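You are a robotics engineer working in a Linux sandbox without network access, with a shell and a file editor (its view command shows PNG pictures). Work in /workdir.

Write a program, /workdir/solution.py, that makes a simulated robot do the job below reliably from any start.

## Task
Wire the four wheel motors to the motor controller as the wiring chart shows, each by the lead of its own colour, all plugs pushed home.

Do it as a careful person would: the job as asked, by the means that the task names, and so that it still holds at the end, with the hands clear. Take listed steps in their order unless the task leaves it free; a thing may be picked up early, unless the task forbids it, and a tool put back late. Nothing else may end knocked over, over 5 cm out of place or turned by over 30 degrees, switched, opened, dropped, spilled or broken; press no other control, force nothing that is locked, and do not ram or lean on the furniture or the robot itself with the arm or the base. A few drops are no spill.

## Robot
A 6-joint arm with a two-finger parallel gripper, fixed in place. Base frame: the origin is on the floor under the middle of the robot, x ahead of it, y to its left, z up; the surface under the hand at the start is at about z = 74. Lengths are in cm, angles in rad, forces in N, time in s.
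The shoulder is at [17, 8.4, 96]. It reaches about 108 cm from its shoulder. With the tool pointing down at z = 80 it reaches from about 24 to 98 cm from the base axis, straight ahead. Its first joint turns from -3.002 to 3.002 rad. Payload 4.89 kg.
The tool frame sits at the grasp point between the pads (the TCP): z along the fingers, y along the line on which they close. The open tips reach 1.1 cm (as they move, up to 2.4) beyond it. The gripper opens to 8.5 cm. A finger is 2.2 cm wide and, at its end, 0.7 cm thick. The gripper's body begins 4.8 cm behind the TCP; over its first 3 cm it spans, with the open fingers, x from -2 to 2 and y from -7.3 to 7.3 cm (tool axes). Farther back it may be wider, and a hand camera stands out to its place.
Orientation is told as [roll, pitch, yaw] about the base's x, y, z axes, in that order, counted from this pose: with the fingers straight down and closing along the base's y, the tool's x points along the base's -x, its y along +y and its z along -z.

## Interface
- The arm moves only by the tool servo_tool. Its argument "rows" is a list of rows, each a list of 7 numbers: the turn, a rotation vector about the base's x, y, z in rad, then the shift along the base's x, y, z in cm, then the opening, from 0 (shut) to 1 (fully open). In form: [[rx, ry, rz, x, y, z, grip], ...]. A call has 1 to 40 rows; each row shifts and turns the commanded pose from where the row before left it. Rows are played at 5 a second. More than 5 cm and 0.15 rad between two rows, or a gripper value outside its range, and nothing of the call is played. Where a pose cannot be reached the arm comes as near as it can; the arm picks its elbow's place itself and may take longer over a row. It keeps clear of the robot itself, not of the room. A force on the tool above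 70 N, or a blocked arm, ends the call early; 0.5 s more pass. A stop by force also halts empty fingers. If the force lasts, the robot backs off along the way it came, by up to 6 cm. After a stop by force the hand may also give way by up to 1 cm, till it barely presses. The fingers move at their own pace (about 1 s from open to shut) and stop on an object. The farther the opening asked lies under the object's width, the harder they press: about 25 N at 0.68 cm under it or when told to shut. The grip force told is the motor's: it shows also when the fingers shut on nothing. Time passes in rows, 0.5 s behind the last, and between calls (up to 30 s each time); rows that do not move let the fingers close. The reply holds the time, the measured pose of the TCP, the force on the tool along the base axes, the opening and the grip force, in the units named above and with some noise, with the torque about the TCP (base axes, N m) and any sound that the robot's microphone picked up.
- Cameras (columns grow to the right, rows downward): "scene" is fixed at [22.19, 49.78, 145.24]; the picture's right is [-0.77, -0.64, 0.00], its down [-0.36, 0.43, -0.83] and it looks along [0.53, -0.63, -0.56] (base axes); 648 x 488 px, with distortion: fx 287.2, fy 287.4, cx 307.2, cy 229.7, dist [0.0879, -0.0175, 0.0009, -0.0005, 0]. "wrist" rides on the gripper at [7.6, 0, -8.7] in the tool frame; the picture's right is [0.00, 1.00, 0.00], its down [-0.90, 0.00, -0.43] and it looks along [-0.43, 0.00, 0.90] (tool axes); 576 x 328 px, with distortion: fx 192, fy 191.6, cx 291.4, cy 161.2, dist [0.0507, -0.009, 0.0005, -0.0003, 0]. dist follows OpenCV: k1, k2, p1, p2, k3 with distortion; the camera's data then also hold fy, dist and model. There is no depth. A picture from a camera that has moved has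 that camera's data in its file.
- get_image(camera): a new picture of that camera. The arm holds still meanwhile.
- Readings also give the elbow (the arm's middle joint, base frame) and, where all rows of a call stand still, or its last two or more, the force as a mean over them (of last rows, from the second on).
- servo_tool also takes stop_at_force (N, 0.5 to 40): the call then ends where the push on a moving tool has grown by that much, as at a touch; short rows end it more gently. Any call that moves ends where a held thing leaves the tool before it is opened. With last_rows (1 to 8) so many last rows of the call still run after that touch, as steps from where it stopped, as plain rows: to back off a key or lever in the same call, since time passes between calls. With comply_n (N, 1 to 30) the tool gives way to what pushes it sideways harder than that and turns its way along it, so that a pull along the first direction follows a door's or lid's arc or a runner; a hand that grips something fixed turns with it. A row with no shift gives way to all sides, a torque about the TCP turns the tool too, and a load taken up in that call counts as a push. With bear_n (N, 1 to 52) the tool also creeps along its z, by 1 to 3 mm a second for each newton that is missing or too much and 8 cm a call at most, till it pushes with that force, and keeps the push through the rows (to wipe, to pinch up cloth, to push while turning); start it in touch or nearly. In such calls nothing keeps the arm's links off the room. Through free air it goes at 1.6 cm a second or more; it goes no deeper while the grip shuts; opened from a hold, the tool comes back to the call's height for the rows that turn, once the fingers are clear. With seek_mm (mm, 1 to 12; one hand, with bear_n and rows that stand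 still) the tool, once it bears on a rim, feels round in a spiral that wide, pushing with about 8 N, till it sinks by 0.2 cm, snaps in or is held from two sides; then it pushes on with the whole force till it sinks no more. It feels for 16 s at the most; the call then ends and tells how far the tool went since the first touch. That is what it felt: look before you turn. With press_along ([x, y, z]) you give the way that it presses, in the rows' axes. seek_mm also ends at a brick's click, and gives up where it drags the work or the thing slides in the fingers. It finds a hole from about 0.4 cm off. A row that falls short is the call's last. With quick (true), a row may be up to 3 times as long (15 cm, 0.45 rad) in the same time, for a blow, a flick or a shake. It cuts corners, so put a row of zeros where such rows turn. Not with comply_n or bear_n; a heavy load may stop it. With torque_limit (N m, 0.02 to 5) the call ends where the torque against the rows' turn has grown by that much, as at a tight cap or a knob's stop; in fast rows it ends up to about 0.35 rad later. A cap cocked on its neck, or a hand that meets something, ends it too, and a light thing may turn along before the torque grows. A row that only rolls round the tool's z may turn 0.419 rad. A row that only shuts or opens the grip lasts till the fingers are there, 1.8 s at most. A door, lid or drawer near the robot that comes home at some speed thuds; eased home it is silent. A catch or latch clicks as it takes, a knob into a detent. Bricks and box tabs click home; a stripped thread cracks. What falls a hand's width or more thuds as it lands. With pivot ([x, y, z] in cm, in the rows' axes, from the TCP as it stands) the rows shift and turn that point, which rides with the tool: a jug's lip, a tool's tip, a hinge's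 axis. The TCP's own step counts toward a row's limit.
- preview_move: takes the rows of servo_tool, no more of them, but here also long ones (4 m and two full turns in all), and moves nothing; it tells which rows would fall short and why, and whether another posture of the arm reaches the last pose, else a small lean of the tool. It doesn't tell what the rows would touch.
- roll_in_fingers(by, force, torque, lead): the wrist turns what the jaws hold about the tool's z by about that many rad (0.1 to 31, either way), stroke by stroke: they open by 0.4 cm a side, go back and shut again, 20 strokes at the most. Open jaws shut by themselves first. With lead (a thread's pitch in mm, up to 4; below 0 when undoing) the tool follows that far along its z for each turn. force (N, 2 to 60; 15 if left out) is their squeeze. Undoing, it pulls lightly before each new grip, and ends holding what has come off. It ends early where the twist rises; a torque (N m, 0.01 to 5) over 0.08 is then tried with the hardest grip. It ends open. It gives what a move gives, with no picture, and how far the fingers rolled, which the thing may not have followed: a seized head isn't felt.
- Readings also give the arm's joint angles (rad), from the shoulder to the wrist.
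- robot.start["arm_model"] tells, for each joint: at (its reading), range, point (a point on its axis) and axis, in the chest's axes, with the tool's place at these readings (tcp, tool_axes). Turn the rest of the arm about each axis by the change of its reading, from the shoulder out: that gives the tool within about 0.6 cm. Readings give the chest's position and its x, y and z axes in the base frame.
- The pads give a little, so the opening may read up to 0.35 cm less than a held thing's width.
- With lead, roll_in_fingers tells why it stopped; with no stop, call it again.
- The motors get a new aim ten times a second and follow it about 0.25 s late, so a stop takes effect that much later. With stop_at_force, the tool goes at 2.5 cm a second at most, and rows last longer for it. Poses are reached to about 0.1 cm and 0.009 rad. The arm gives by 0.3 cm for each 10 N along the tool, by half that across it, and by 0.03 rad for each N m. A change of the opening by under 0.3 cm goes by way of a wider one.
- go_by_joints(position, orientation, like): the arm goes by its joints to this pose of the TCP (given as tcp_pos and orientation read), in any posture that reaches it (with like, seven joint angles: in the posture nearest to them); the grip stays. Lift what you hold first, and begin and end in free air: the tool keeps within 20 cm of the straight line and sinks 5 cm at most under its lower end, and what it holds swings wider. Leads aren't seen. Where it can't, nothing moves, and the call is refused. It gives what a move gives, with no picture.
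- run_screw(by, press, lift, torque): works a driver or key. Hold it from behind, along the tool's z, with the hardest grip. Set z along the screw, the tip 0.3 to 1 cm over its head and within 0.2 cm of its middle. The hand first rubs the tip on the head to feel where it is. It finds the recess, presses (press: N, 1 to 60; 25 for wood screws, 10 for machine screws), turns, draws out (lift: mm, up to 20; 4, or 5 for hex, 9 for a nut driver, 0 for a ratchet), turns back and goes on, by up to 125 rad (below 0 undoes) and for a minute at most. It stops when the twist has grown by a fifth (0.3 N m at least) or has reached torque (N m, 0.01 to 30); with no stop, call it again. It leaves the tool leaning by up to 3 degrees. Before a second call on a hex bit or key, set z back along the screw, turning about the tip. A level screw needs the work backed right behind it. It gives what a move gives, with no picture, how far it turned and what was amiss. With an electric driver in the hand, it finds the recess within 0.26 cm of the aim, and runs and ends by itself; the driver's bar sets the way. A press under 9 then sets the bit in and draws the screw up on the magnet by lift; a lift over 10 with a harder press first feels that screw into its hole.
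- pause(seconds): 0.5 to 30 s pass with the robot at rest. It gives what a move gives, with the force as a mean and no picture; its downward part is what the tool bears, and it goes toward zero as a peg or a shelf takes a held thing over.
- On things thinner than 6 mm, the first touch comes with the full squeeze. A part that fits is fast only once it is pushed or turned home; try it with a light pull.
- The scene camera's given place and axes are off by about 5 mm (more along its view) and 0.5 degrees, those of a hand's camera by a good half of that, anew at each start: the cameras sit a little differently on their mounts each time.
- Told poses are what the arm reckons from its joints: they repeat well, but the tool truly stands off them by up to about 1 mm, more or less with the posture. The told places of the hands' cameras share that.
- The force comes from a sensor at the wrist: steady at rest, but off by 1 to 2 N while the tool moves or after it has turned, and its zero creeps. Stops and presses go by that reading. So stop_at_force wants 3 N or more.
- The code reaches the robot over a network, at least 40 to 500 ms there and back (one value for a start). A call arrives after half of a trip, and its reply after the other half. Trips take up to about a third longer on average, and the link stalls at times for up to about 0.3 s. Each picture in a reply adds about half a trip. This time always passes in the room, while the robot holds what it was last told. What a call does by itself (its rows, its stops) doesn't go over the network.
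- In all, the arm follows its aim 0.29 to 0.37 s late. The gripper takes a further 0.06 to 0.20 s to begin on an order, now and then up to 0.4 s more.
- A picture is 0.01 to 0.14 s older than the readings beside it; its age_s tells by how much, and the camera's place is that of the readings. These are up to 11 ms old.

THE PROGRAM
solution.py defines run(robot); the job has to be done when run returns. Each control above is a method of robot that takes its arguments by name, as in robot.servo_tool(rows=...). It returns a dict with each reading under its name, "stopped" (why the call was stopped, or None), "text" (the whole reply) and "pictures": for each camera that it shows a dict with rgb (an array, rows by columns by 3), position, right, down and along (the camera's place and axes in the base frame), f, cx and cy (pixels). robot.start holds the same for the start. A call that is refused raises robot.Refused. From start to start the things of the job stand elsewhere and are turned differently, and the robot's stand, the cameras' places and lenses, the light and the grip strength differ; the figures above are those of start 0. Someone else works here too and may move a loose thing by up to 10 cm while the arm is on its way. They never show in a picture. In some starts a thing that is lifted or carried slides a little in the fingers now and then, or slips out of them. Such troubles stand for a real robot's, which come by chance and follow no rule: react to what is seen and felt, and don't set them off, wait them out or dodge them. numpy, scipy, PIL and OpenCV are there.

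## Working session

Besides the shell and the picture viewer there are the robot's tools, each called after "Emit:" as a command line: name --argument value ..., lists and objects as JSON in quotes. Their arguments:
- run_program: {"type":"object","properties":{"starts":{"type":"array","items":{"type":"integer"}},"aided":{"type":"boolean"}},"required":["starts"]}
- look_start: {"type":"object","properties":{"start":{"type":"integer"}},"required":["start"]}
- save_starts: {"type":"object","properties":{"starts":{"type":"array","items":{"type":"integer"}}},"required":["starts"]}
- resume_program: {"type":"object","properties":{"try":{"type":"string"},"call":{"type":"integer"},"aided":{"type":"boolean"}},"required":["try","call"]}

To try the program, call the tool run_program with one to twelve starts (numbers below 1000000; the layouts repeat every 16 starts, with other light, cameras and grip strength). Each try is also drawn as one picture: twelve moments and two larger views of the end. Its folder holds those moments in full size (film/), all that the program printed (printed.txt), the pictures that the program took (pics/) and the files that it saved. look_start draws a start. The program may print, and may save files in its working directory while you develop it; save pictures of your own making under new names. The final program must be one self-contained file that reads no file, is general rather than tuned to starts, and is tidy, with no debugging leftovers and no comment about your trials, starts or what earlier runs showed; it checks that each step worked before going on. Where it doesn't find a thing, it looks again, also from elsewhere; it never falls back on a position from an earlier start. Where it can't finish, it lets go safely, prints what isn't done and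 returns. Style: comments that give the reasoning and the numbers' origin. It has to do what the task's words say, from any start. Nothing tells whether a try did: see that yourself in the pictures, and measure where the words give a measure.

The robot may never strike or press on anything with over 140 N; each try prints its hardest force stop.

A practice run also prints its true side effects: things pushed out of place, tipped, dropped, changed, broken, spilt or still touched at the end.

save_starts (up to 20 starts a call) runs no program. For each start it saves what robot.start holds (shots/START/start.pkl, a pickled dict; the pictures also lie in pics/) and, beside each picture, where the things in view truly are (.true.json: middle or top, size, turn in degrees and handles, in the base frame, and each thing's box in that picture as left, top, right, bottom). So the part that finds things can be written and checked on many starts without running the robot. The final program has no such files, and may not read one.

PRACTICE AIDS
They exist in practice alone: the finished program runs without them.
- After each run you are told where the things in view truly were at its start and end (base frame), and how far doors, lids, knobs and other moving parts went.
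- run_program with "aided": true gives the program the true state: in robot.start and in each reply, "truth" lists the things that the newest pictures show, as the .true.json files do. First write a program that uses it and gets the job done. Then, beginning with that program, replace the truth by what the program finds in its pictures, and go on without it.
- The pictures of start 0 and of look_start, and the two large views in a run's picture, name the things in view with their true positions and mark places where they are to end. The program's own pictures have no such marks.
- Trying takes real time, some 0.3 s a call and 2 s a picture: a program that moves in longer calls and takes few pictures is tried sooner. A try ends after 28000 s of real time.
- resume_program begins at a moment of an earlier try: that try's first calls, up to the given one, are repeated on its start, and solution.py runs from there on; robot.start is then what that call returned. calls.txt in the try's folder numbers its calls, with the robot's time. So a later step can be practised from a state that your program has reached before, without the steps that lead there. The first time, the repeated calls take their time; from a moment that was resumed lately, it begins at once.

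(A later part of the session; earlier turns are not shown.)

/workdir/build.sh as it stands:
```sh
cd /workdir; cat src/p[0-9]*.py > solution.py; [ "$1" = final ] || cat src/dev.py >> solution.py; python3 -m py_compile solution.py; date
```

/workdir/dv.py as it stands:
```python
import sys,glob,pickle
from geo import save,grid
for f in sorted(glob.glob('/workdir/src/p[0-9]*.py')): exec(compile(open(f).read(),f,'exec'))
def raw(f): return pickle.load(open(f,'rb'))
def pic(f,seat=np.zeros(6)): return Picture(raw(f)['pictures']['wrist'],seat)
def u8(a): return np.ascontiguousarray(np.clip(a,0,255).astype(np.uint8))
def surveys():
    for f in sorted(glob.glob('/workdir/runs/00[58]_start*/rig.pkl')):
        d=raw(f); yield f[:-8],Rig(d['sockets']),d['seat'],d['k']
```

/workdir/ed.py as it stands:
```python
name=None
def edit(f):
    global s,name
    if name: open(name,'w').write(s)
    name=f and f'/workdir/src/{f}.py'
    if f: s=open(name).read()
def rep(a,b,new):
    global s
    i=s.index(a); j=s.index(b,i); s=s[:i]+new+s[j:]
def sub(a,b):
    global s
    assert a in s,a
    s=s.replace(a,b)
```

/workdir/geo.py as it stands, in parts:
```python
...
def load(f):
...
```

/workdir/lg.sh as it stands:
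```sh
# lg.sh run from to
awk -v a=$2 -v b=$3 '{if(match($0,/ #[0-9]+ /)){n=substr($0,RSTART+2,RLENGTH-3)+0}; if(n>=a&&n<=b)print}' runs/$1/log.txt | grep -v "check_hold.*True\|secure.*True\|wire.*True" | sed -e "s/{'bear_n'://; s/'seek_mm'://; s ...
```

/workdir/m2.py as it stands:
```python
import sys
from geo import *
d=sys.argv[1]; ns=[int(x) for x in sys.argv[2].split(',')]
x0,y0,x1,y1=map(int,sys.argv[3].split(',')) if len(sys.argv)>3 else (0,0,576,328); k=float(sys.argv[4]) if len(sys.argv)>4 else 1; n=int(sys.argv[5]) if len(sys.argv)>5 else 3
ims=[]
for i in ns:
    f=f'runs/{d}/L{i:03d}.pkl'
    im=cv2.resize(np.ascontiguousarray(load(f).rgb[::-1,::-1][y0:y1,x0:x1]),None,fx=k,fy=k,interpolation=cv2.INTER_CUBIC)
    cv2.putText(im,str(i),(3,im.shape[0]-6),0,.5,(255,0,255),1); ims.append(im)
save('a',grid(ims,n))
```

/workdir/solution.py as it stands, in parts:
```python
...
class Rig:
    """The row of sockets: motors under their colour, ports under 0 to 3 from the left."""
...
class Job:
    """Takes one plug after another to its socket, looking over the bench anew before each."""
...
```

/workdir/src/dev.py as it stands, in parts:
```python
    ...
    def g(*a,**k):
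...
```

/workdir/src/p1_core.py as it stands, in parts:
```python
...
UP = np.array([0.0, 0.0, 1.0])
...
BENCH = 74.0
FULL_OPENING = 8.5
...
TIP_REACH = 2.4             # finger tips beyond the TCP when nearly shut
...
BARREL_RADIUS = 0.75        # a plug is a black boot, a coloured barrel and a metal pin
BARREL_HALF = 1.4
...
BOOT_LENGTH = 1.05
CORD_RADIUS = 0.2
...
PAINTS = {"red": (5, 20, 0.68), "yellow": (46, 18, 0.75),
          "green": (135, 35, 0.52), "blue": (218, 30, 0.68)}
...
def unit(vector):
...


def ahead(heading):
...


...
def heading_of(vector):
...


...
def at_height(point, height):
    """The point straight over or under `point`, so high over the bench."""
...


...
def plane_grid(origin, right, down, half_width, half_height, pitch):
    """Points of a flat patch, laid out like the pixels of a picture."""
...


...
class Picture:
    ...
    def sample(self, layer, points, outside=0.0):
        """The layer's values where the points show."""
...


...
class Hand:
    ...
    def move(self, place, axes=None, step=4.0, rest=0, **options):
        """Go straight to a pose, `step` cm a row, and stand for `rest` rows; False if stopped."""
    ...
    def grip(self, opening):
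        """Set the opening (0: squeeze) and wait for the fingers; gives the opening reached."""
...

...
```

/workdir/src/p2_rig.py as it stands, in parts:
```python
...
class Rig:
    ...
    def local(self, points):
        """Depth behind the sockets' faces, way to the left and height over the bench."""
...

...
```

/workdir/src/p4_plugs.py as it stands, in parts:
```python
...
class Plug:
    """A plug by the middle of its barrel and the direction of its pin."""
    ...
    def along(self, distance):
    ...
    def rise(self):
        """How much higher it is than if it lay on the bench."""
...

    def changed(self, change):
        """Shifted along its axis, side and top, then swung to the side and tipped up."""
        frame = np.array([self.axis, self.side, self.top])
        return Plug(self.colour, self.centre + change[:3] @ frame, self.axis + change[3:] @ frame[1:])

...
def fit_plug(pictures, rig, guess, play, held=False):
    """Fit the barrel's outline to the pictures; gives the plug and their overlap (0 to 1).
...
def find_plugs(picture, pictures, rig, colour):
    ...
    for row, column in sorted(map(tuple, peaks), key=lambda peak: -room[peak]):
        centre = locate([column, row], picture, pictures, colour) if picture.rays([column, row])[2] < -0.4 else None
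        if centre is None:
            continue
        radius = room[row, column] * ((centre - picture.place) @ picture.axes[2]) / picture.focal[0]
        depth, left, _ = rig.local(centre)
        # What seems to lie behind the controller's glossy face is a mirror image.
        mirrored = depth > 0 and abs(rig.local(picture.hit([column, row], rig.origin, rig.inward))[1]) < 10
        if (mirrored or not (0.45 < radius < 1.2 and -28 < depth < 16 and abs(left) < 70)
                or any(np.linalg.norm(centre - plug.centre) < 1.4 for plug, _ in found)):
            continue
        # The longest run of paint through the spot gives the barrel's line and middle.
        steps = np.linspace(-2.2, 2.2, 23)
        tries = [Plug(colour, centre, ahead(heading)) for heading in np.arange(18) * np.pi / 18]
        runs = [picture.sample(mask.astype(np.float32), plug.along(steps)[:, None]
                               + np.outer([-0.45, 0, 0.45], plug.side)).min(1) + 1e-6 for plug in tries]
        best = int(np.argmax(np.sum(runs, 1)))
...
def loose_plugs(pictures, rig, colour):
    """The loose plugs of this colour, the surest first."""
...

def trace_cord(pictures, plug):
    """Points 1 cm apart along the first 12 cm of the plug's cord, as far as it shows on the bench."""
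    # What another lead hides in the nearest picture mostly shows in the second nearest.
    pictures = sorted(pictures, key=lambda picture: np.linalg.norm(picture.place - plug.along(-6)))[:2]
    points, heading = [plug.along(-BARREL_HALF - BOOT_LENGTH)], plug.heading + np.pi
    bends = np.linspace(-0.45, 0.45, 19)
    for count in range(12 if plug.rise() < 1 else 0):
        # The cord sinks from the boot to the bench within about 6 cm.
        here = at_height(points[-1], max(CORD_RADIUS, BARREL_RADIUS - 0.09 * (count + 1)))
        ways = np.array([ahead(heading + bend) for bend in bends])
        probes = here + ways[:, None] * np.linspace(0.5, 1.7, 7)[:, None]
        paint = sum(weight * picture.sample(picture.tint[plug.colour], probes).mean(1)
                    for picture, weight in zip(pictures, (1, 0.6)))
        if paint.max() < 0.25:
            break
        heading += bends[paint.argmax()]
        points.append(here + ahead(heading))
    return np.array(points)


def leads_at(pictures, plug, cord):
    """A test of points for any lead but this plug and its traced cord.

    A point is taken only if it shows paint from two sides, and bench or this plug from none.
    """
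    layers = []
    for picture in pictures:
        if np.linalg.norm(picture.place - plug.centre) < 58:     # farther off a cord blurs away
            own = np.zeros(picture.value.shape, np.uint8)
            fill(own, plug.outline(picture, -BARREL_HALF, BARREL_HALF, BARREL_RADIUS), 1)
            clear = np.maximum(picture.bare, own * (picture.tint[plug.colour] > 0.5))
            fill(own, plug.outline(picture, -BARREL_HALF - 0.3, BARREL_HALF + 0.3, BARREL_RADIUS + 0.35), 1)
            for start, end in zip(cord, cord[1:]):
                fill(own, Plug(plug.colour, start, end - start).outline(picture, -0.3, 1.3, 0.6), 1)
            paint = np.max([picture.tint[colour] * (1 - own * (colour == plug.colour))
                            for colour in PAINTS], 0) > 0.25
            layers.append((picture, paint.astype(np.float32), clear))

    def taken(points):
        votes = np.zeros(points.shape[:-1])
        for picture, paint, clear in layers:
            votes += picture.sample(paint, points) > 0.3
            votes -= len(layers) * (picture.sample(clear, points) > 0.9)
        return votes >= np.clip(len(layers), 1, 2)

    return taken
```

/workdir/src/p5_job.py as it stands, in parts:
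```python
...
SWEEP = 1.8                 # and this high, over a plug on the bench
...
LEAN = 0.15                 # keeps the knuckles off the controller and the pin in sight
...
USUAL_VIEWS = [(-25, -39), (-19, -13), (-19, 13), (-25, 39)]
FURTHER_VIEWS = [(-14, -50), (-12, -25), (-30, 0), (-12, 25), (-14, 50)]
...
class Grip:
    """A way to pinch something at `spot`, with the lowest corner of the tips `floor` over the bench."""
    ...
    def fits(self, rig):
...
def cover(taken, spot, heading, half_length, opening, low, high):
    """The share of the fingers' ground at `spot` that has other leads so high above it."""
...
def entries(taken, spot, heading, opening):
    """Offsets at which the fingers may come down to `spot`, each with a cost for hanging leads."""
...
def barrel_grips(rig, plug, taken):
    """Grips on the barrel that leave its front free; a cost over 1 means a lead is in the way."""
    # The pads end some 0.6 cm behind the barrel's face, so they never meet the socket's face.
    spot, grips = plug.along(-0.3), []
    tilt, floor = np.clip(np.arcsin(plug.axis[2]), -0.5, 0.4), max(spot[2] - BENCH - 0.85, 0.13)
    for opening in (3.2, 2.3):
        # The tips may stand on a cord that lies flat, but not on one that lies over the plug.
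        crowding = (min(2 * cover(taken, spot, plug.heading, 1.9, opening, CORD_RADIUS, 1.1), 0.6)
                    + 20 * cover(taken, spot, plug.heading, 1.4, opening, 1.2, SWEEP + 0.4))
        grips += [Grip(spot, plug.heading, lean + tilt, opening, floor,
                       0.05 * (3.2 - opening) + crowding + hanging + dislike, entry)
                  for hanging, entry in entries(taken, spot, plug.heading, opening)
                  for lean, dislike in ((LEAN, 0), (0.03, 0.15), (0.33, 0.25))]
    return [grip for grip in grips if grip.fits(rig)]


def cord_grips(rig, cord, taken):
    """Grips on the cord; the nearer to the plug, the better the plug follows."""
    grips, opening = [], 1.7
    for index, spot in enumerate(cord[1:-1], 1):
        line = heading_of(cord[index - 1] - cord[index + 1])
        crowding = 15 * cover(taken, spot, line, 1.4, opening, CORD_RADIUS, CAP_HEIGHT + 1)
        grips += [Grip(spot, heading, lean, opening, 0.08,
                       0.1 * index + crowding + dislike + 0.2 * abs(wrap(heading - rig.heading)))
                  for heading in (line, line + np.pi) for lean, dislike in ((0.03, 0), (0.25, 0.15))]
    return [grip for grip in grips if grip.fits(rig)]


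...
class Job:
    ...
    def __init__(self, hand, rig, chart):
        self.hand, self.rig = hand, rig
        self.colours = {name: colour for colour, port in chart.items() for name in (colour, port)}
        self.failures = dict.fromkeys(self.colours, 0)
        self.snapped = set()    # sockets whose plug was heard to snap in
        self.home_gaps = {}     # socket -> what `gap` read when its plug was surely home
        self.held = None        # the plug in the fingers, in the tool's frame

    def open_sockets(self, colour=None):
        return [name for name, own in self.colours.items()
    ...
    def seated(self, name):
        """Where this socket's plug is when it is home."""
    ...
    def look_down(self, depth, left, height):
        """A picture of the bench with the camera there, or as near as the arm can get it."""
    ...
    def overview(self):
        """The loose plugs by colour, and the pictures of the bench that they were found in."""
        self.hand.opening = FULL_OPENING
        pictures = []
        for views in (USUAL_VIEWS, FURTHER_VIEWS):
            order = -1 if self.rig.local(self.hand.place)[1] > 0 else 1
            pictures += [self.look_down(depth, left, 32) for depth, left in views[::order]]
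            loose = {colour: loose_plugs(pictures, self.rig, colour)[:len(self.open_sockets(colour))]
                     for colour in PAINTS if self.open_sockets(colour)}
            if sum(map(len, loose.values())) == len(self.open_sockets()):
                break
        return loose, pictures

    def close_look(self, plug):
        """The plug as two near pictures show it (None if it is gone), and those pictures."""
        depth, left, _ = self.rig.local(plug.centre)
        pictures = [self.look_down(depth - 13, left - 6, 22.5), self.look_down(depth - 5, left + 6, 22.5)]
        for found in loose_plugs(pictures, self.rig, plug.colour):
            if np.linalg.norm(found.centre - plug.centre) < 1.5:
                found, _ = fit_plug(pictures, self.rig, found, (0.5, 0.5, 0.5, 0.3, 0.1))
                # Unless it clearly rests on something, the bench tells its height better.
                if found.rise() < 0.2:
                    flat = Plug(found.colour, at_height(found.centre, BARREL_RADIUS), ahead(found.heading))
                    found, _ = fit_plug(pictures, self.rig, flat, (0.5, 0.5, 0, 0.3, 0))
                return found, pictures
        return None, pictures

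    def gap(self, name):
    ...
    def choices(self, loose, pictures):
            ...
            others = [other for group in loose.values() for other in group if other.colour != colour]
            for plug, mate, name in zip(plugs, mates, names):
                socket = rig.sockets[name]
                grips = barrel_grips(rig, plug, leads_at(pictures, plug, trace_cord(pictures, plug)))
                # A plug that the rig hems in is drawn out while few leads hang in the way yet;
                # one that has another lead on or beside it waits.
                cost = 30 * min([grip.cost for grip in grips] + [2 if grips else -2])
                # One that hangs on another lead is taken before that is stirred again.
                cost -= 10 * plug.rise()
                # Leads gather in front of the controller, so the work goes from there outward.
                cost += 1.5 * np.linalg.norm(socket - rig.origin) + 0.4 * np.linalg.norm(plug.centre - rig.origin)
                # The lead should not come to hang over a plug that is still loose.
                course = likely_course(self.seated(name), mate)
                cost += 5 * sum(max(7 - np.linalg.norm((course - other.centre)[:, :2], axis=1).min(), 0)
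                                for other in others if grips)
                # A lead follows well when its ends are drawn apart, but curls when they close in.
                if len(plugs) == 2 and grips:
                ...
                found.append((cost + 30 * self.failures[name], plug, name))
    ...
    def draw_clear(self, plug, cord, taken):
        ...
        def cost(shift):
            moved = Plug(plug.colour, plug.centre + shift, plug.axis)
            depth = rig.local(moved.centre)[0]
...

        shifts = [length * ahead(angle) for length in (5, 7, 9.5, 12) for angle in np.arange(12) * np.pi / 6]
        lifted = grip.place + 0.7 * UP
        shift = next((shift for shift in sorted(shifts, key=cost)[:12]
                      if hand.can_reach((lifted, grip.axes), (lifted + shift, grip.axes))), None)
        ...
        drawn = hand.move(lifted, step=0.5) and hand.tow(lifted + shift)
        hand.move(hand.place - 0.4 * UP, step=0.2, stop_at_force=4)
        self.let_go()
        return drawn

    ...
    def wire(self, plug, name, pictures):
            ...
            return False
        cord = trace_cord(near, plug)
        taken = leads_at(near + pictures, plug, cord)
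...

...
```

View /workdir/v/a.png

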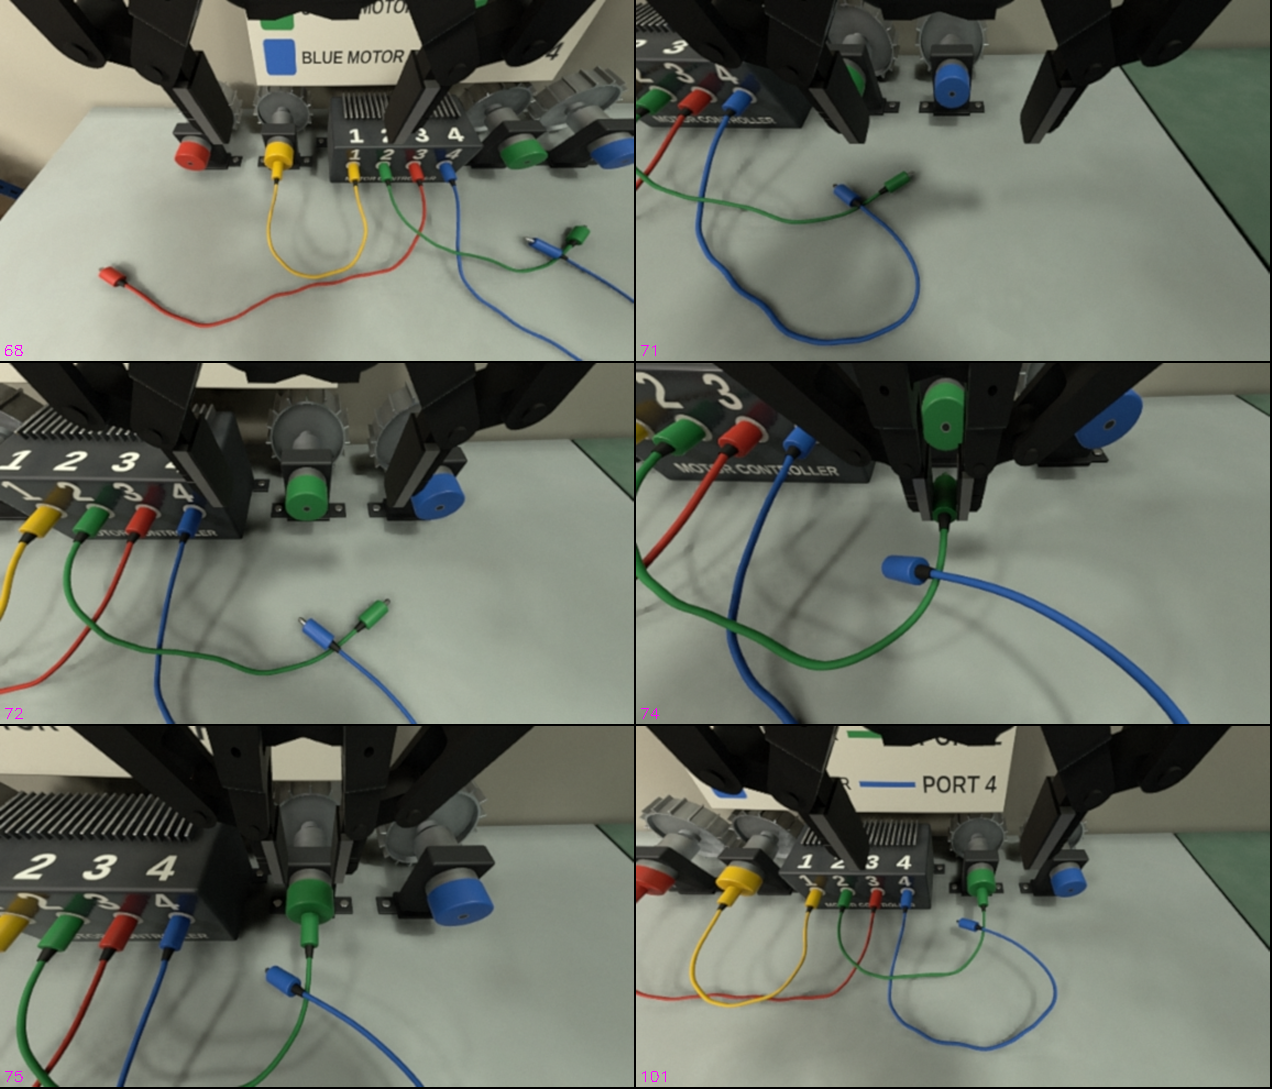

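```bash
cd /workdir && cat > e.py <<'EOF'
from ed import *
edit('p4_plugs')
rep('def trace_cord','def leads_at','''def trace_cord(pictures, plug):
    """Points 1 cm apart along the first 12 cm of the plug's cord, as far as it shows."""
    pictures = sorted(pictures, key=lambda picture: np.linalg.norm(picture.place - plug.along(-6)))
    # What another lead hides in the nearest picture mostly shows in the second nearest.
    # In the air the cord's slope is unknown too, and at least two of three pictures must agree.
    weights, least, slope = ((1, 1, 1), 1.2, 0.4) if plug.hangs() else ((1, 0.6), 0.25, 0)
    points, way = [plug.along(-BARREL_HALF - BOOT_LENGTH)], -plug.axis
    for count in range(1, 13):
        here = points[-1]
        if not plug.hangs():    # the cord sinks from the boot to the bench within about 6 cm
            here = at_height(here, max(CORD_RADIUS, BARREL_RADIUS - 0.09 * count))
            way = ahead(heading_of(way))
        piece = Plug(plug.colour, here, way)
        ways = unit(plane_grid(way, piece.side, piece.top, 0.5, slope, 0.05).reshape(-1, 3))
        probes = here + ways[:, None] * np.linspace(0.5, 1.7, 7)[:, None]
        paint = sum(weight * picture.sample(picture.tint[plug.colour], probes).mean(1)
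                    for picture, weight in zip(pictures, weights))
        if paint.max() < least:
            break
        way = ways[paint.argmax()]
        points.append(here + way)
    return np.array(points)


def rests_on(pictures, plug, colour):
    """Whether a lead of that colour runs under the plug or under the first 3 cm of its cord."""
    picture = min(pictures, key=lambda picture: np.linalg.norm(picture.place - plug.centre))
    strip = plane_grid(at_height(plug.along(-2), 0.4), ahead(plug.heading), plug.side, 3.5, 1.4, 0.1)
    shows = (picture.sample(picture.tint[colour], strip) > 0.4).any(1)
    return shows[0] and shows[-1] and not shows.all()


''')
sub('''    def changed(self, change):''','''    def hangs(self):
        """Whether it is off the bench by more than lying on a cord or two accounts for."""
        return self.rise() > 1

    def changed(self, change):''')
sub('-28 < depth < 16 and abs(left) < 70','-26.5 < depth < 16 and abs(left) < 60')
edit('p5_job')
rep('    for opening in (3.2, 2.3):','    return [grip for grip in grips if grip.fits(rig)]','''    # Fingers that come down askew by 0.3 rad still clear the barrel, and turn it as they shut.
    for opening, skew in ((3.2, 0), (2.3, 0)) + ((3.2, 0.3), (3.2, -0.3)) * int(plug.hangs()):
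        heading = plug.heading + skew
        # The tips may stand on a cord that lies flat, but not on one that lies over the plug.
        crowding = (min(2 * cover(taken, spot, heading, 1.9, opening, CORD_RADIUS, 1.1), 0.6)
                    + 20 * cover(taken, spot, heading, 1.4, opening, 1.2, SWEEP + 0.4))
        grips += [Grip(spot, heading, lean + tilt, opening, floor,
                       0.05 * (3.2 - opening) + abs(skew) + crowding + hanging + dislike, entry)
                  for hanging, entry in entries(taken, spot, heading, opening)
                  for lean, dislike in ((LEAN, 0), (0.03, 0.15), (0.33, 0.25))]
''')
sub('''        grips += [Grip(spot, heading, lean, opening, 0.08,''','''        grips += [Grip(spot, heading, lean, opening, max(spot[2] - BENCH - 1.0, 0.08),''')
sub('''                cost -= 10 * plug.rise()
''','''                cost -= 10 * plug.rise()
                # A lead on which another plug rests would lift that with it.
                cost += 40 * any(rests_on(pictures, other, colour) for other in others)
''')
sub('''            moved = Plug(plug.colour, plug.centre + shift, plug.axis)''','''            moved = Plug(plug.colour, at_height(plug.centre + shift, BARREL_RADIUS), plug.axis)''')
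sub('''        lifted = grip.place + 0.7 * UP
''','''        # A hanging plug has to be lifted over the lead that it hangs on.
        lifted = grip.place + (3.0 if plug.hangs() else 0.7) * UP
''')
sub('''        hand.move(hand.place - 0.4 * UP, step=0.2, stop_at_force=4)
''','''        hand.move(at_height(hand.place, TIP_REACH + 0.45), step=0.3, stop_at_force=4)
''')
sub('''        self.held = None        # the plug in the fingers, in the tool's frame
''','''        self.held = None        # the plug in the fingers, in the tool's frame
        self.false_spots = []   # where a plug seemed to lie but a close look found none
''')
rep('''        self.hand.opening = FULL_OPENING
        pictures = []''','''        return loose, pictures''','''        def doubts(plug):
            return sum(np.linalg.norm(plug.centre - spot) < 2 for spot in self.false_spots)

        self.hand.opening = FULL_OPENING
        wanted = {colour: len(self.open_sockets(colour)) for colour in PAINTS}
        pictures = []
        for views in (USUAL_VIEWS, FURTHER_VIEWS):
            order = -1 if self.rig.local(self.hand.place)[1] > 0 else 1
            pictures += [self.look_down(depth, left, 32) for depth, left in views[::order]]
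            loose = {colour: sorted(loose_plugs(pictures, self.rig, colour), key=doubts)[:count]
                     for colour, count in wanted.items() if count}
            sure = [plug for plugs in loose.values() for plug in plugs if not doubts(plug)]
            if len(sure) == sum(wanted.values()):
                break
''')
sub('''                return found, pictures
        return None, pictures''','''                return found, pictures
        self.false_spots.append(plug.centre)
        return None, pictures''')
edit(None)
EOF
python3 e.py; cat >> t11.py <<'EOF'
        c=trace_cord(P,p); tk=leads_at(P,p,c)
        print(rig.local(c)[::2].round(1).tolist()); print([(rig.local(g.spot).round(1).tolist(),round(float(g.cost),1)) for g in sorted(cord_grips(rig,c,tk),key=lambda g:g.cost)[:2]])
P=[pic(f'{d}/L{i:03d}.pkl',R['seat']) for i in range(67,71)]
rig.plugged={n:job.seated(n) for n in job.colours if n not in('blue','green','red')}
for col in ('blue','green','red'):
    for p in loose_plugs(P,rig,col): print(col,[c for c in PAINTS if c!=col and rests_on(P,p,c)])
EOF
python3 t11.py; grep -n "" runs/011_start45/calls.txt | tail -3 | cut -c1-200; awk '/get_image/{n++; if(n==91||n==90||n==89) print n-1, $0}' runs/011_start45/calls.txt | cut -c1-200; sh lg.sh 011_start45 85 100
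```

```text
[(array([ -5.15, -16.01,   4.7 ]), -59.0, 61), (array([-1.46, -6.83,  5.6 ]), -134.0, 88)]
[ -5.06 -16.12   4.46] [ 63.54 -19.66] []
[[-6.1, -18.2, 5.3], [-7.3, -19.4, 6.2], [-8.3, -21.1, 6.3], [-9.5, -22.7, 6.2], [-10.8, -24.2, 5.8], [-12.4, -25.3, 5.4], [-14.1, -25.7, 4.4]]
[([-7.3, -19.4, 6.2], 0.4), ([-7.8, -20.2, 6.3], 0.5)]
[ -5.19 -16.02   4.67] [ 60.49 -23.52] []
[[-6.3, -18.0, 5.6], [-7.4, -19.4, 6.5], [-8.3, -21.1, 6.4], [-9.6, -22.7, 6.3], [-10.9, -24.1, 5.9], [-12.4, -25.3, 5.3], [-14.1, -25.7, 4.5]]
[([-7.4, -19.4, 6.5], 0.4), ([-7.8, -20.2, 6.3], 0.5)]
[ -5.06 -16.12   4.49] [ 63.26 -21.13] []
[[-6.1, -18.2, 5.4], [-7.3, -19.4, 6.2], [-8.3, -21.1, 6.3], [-9.5, -22.7, 6.2], [-10.9, -24.2, 5.9], [-12.4, -25.3, 5.3], [-14.1, -25.8, 4.4]]
[([-7.3, -19.4, 6.2], 0.4), ([-7.8, -20.3, 6.3], 0.5)]
[ -5.11 -15.92   4.51] [ 56.25 -25.25] []
[[-6.3, -17.8, 5.6], [-7.3, -19.5, 6.0], [-8.3, -21.2, 6.2], [-9.5, -22.7, 6.3], [-10.8, -24.2, 5.7]]
[([-7.8, -20.3, 6.1], 0.5), ([-8.3, -21.2, 6.2], 0.6)]
blue ['green']
green ['blue']
red []
394:394 602.6 s servo_tool
395:395 602.6 s get_image
396:396 608.4 s servo_tool
88 332 525.9 s get_image
89 341 547.7 s get_image
90 344 550.2 s get_image
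491 #85 choices ({'red': [<<run_path>.Plug object at 0x7fcdec4e2d50>], 'blue': []}) -> ((64.04 r[-14.63 38.99 0.75]@64/0 red))
502 #87 close_look (r[-14.63 38.99 0.75]@64/0) -> (r[-14.6 39.04 0.75]@64/0)
502 #87 cheapest () -> grip[-14.73 38.77] lean0.15 op3.2 c0.00 e0.0
515 #87 pinch (grip[-14.73 38.77] lean0.15 op3.2 c0.00 e0.0 1.15 1.70) -> True
515 hold: fit [0. 0. 0.] tilt 0>0 held [-0.32 0. 1.99] true [-0. -0.03 -0.05] tilt 90
526 #88 carry (red) -> True
526 hold: fit [0. 0. 0.] tilt 0>0 held [-0.32 0. 1.99] true [ 0.18 -0.09 -0.05] tilt 90
532 st [-2.77 31.03 7.9 ] {F4} op 1.49 
541 st [-2.04 31. 8.03] 15, 3} sank ['went: [0.43, -0.48, 0.14]', 'heard: snap'] op 1.49 [-5.25, 6.07, -0.49]
543 st [-2.03 31.01 8.04] {F10} op 1.49 
543 #89 insert (red) -> True
548 #90 gap (red) -> -0.04
574 #99 choices ({'blue': []}) -> ()
```

```bash
cd /workdir && cat > e.py <<'EOF'
from ed import *
edit('p4_plugs')
rep('    shows = (picture.sample(picture.tint[colour], strip)','def leads_at','''    # It shows on both sides but not between, and nowhere as wide as a barrel.
    widths = 0.1 * (picture.sample(picture.tint[colour], strip) > 0.4).sum(1)
    return min(widths[0], widths[-1]) > 0 == widths.min() and widths.max() < 2 * BARREL_RADIUS


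''')
sub('Whether a lead of that colour runs under the plug or under the first 3 cm of its cord.','Whether a cord of that colour runs under the plug or under the first 3 cm of its own.')
edit('p5_job')
rep('    # Fingers that come down askew','    return [grip for grip in grips if grip.fits(rig)]','''    for opening in (3.2, 2.3):
        # The tips may stand on a cord that lies flat, but not on one that lies over the plug.
        crowding = (min(2 * cover(taken, spot, plug.heading, 1.9, opening, CORD_RADIUS, 1.1), 0.6)
                    + 20 * cover(taken, spot, plug.heading, 1.4, opening, 1.2, SWEEP + 0.4))
        grips += [Grip(spot, plug.heading, lean + tilt, opening, floor,
                       0.05 * (3.2 - opening) + crowding + hanging + dislike, entry)
                  for hanging, entry in entries(taken, spot, plug.heading, opening)
                  for lean, dislike in ((LEAN, 0), (0.03, 0.15), (0.33, 0.25))]
''')
edit(None)
EOF
python3 e.py; python3 t11.py | tail -3; sh build.sh; cat > rs.py <<'EOF'
# rs.py RUN open1,open2 : append a dev tail that restores the rig for resume_program
import sys,pickle
R=pickle.load(open(f'runs/{sys.argv[1]}/rig.pkl','rb'))
op=[int(x) if x.isdigit() else x for x in sys.argv[2].split(',')]
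open('solution.py','a').write(f'''
def survey(hand):
    hand.seat=np.array({R['seat'].tolist()}); r=Rig({{k:np.array(v) for k,v in { {k:v.tolist() for k,v in R['sockets'].items()} }.items()}}); _S['rig']=r; pickle.dump(dict(sockets=r.sockets,seat=hand.seat,k=0),open('rig.pkl','wb')); return r
def read_chart(h,r): return dict(red=2,yellow=0,green=1,blue=3)
_wk=Job.work
def _wk2(s):
    s.rig.plugged={{n:s.seated(n) for n in s.colours if n not in {op}}}; s.snapped=set(s.rig.plugged); s.home_gaps=dict.fromkeys(s.rig.plugged,0.06); _wk(s)
Job.work=_wk2
''')
EOF
python3 rs.py 011_start45 blue; python3 -m py_compile solution.py
```

```text
blue ['green']
green []
red []
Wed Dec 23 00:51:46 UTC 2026
```

Emit:
resume_program --try "011_start45" --call 341 --aided true

```text
start 45: the program ran to its end; ended at 702 s after 117 calls; force stops 0; side effects: none; picture: runs/012_start45/film.png
truly, at the start (base frame, cm): red motor lead middle [63.4, -6.2, 73.2]; red plug middle [81.7, -5.3, 74.7], turned -139.0 degrees; red plug middle [60.3, -24.2, 74.7], turned -139.0 degrees; yellow motor lead middle [80.2, -15.5, 74.3]; yellow plug middle [92.9, -14.8, 74.7], turned -136.0 degrees; yellow plug middle [79.2, -28.1, 74.7], turned -136.0 degrees; green motor lead middle [32.7, -55.2, 74.3]; green plug middle [30.2, -67.6, 74.7], turned -143.0 degrees; green plug middle [45.3, -56.1, 74.7], turned -143.0 degrees; blue motor lead middle [33.3, -41.6, 74.3]; blue plug middle [32.0, -60.2, 74.8], turned -134.0 degrees; blue plug middle [51.8, -38.9, 74.7], turned -133.0 degrees
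truly, at the end (base frame, cm): red motor lead middle [62.8, -27.3, 76.5]; red plug middle [81.9, -22.6, 80.1], turned -133.0 degrees; red plug middle [58.4, -46.0, 79.6], turned -134.0 degrees; yellow motor lead middle [62.2, -29.3, 78.5]; yellow plug middle [72.7, -31.7, 80.1], turned -134.0 degrees; yellow plug middle [64.8, -39.7, 79.5], turned -135.0 degrees; green motor lead middle [48.6, -44.4, 78.6]; green plug middle [47.3, -57.2, 80.0], turned -135.0 degrees; green plug middle [61.5, -42.9, 79.6], turned -133.0 degrees; blue motor lead middle [38.3, -49.3, 76.5]; blue plug middle [38.1, -66.4, 80.1], turned -135.0 degrees; blue plug middle [55.2, -49.2, 79.5], turned -135.0 degrees
All eight plugs are home.
cpu 9 mem 183 pics 29 pinch@6 draw_clear@6 wire@6 draw_clear+@12
```

```bash
cd /workdir && sh lg.sh 012_start45 0 30 200;  python3 m2.py 012_start45 5,11,17,19 0,0,576,328 1.0 2
```

```text
558 #4 choices ({'blue': [<<run_path>.Plug object at 0x7fee0edf11d0>]}) -> ((-42.86 b[ -5.06 -16.13 4.47]@64/-20 blue))
563 #6 close_look (b[ -5.06 -16.13 4.47]@64/-20) -> (b[ -5.12 -15.96 4.59]@57/-27)
563 #6 cheapest (()) -> None
563 #6 cheapest () -> grip[ -7.38 -18.33] lean0.03 op1.7 c0.28 e0.0
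580 #6 pinch (grip[ -7.38 -18.33] lean0.03 op1.7 c0.28 e0.0 0.04 1.00) -> False
580 #6 draw_clear (b[ -5.12 -15.96 4.59]@57/-27 arr13) -> False
580 #6 wire (b[ -5.06 -16.13 4.47]@64/-20 blue) -> False
591 #10 choices ({'blue': [<<run_path>.Plug object at 0x7fedf71197d0>]}) -> ((-13.38 b[ -5.15 -16.03 4.52]@65/-17 blue))
598 #12 close_look (b[ -5.15 -16.03 4.52]@65/-17) -> (b[ -5.18 -15.89 4.64]@59/-24)
598 #12 cheapest (()) -> None
598 #12 cheapest () -> grip[ -7.28 -19.53] lean0.03 op1.7 c0.41 e0.0
613 #12 pinch (grip[ -7.28 -19.53] lean0.03 op1.7 c0.41 e0.0 0.04 1.00) -> True
627 #12 draw_clear (b[ -5.18 -15.89 4.64]@59/-24 arr12) -> True
638 #16 choices ({'blue': [<<run_path>.Plug object at 0x7fedf711a350>]}) -> ((86.17 b[ -6.08 -21.09 0.75]@61/0 blue))
645 #18 close_look (b[ -6.08 -21.09 0.75]@61/0) -> (b[ -6.08 -21.06 0.75]@61/0)
645 #18 cheapest () -> grip[ -6.22 -21.33] lean0.15 op3.2 c0.00 e0.0
658 #18 pinch (grip[ -6.22 -21.33] lean0.15 op3.2 c0.00 e0.0 1.15 1.70) -> True
658 hold: fit [0. 0. 0.] tilt -0>-0 held [-0.39 -0. 2.04] true [-0.07 0.03 -0.05] tilt 90
669 #19 carry (blue) -> True
669 hold: fit [0. 0. 0.] tilt -0>-0 held [-0.39 -0. 2.04] true [-0.03 -0.1 0.02] tilt 90
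674 st [ -3.08 -31.01 7.96] {F4} op 1.49 
678 st [ -2.06 -30.97 8.06] 15, 3} sank ['went: [0.54, -0.53, 0.11]', 'heard: snap'] op 1.49 [-4.49, 4.9, 0.55]
680 st [ -2.06 -30.97 8.06] {F10} op 1.49 
680 #20 insert (blue) -> True
684 #21 gap (blue) -> -0.07
686 #22 gap (blue) -> -0.07
688 #23 gap (green) -> -0.07
690 #24 gap (3) -> 0.07
691 #25 gap (2) -> 0.05
693 #26 gap (1) -> 0.08
695 #27 gap (0) -> 0.05
697 #28 gap (yellow) -> 0.02
699 #29 gap (red) -> -0.04
699 #29 review () -> True
```

View /workdir/v/a.png

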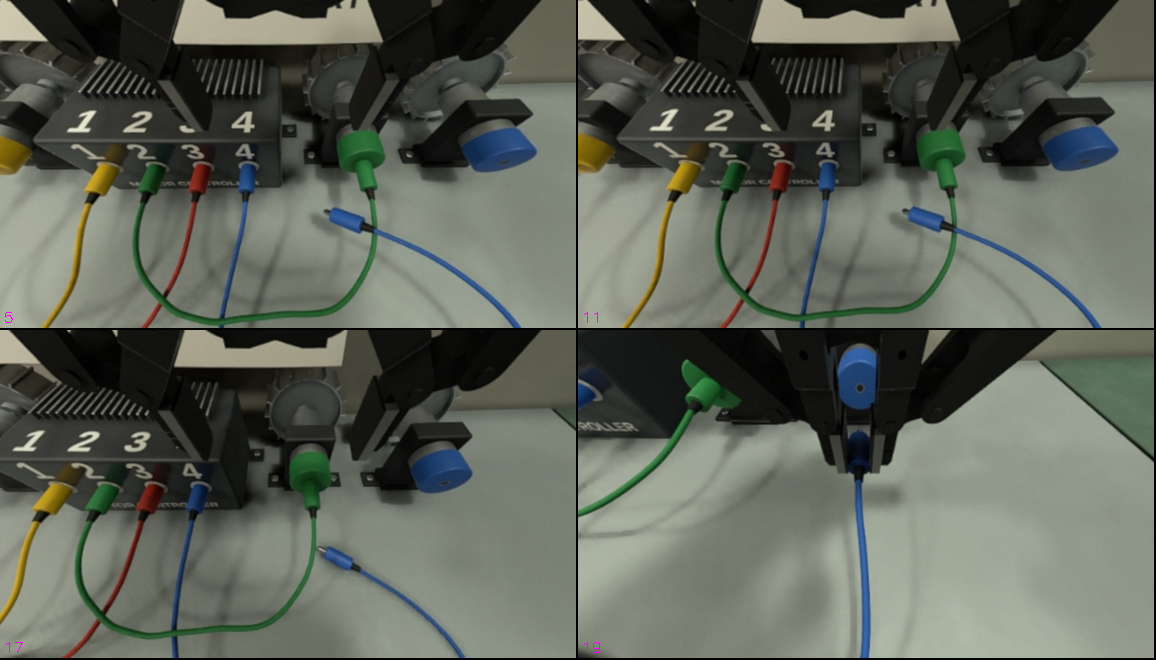

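```bash
cd /workdir && cat > t12.py <<'EOF'
from dv import *
np.set_printoptions(precision=2,suppress=True,linewidth=200)
d='runs/012_start45'; R=raw(d+'/rig.pkl'); rig=Rig(R['sockets']); job=Job(None,rig,{'red': 2, 'yellow': 0, 'green': 1, 'blue': 3})
rig.plugged={n:job.seated(n) for n in job.colours if n!='blue'}
for ns,ov in (((4,5),range(4)),((10,11),range(6,10))):
    P=[pic(f'{d}/L{i:03d}.pkl',R['seat']) for i in ns]; O=[pic(f'{d}/L{i:03d}.pkl',R['seat']) for i in ov]
    for p in loose_plugs(P,rig,'blue'):
        p,o=fit_plug(P,rig,p,(0.5,0.5,0.5,0.3,0.1)); print(o,[(rig.local(np.array(t['centre'])),t['yaw'],t['tilt']) for t in raw(f'{d}/L{ns[0]:03d}.pkl')['truth'] if t['name']=='blue plug'][0])
        for Q in (P,P+O): print(rig.local(trace_cord(Q,p))[:6].round(1).tolist())
EOF
python3 t12.py; grep -n "" runs/012_start45/calls.txt | sed -n 15,32p | cut -c1-150
```

```text
0.8775981524249422 (array([ -5.15, -16.01,   4.7 ]), -59.0, 61)
[[-6.3, -17.8, 5.7], [-6.9, -18.2, 6.4], [-7.4, -18.3, 7.3], [-7.9, -18.6, 8.1], [-8.5, -19.3, 8.6], [-9.1, -20.0, 8.7]]
[[-6.3, -17.8, 5.7], [-6.9, -18.2, 6.4], [-7.4, -18.9, 6.8], [-7.9, -19.8, 6.9], [-8.5, -20.5, 7.3], [-9.1, -21.3, 7.3]]
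0.8852272727272728 (array([ -5.3 , -15.87,   4.7 ]), -59.0, 64)
[[-6.3, -17.8, 5.6], [-6.8, -18.7, 5.8], [-7.3, -19.5, 6.0], [-7.8, -20.4, 6.2], [-8.4, -21.0, 6.6], [-9.0, -21.7, 6.8]]
[[-6.3, -17.8, 5.6], [-6.8, -18.7, 5.8], [-7.3, -19.5, 6.1], [-7.8, -20.4, 6.1], [-8.4, -21.2, 6.3], [-8.9, -22.0, 6.3]]
15:15 14.2 s servo_tool
16:16 14.2 s get_image
17:17 16.6 s servo_tool
18:18 16.7 s get_image
19:19 19.1 s servo_tool
20:20 19.1 s get_image
21:21 22.5 s servo_tool
22:22 22.6 s get_image
23:23 25.2 s servo_tool
24:24 25.2 s get_image
25:25 27.8 s servo_tool
26:26 27.9 s get_image
27:27 31.3 s servo_tool
28:28 31.3 s get_image
29:29 33.7 s servo_tool
30:30 33.8 s get_image
31:31 36.2 s servo_tool
32:32 36.2 s get_image
```

```bash
cd /workdir && cat > e.py <<'EOF'
from ed import *
edit('p4_plugs')
sub('''    # In the air the cord's slope is unknown too, and at least two of three pictures must agree.
    weights, least, slope = ((1, 1, 1), 1.2, 0.4) if plug.hangs() else ((1, 0.6), 0.25, 0)''','''    # In the air the cord's slope is unknown too: that takes all views, and two must agree.
    weights, least, slope = ([1] * len(pictures), 1.2, 0.35) if plug.hangs() else ([1, 0.6], 0.25, 0)''')
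edit('p5_job')
sub('cord = trace_cord(near, plug)','cord = trace_cord(near + pictures, plug)')
edit(None)
EOF
python3 e.py; python3 t12.py; sh build.sh
```

```text
0.8775981524249422 (array([ -5.15, -16.01,   4.7 ]), -59.0, 61)
[[-6.3, -17.8, 5.7], [-6.9, -18.2, 6.4], [-7.4, -18.4, 7.3], [-7.9, -18.6, 8.1], [-8.5, -19.2, 8.6], [-9.1, -20.0, 8.8]]
[[-6.3, -17.8, 5.7], [-6.9, -18.5, 6.1], [-7.4, -19.3, 6.3], [-7.8, -20.2, 6.3], [-8.3, -21.1, 6.3], [-8.9, -21.9, 6.3]]
0.8852272727272728 (array([ -5.3 , -15.87,   4.7 ]), -59.0, 64)
[[-6.3, -17.8, 5.6], [-6.8, -18.7, 5.8], [-7.3, -19.5, 6.0], [-7.8, -20.4, 6.2], [-8.4, -21.0, 6.6], [-9.0, -21.7, 6.8]]
[[-6.3, -17.8, 5.6], [-6.9, -18.6, 6.0], [-7.3, -19.4, 6.1], [-7.7, -20.3, 6.1], [-8.3, -21.2, 6.1], [-8.8, -22.0, 6.1]]
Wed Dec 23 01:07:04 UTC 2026
```

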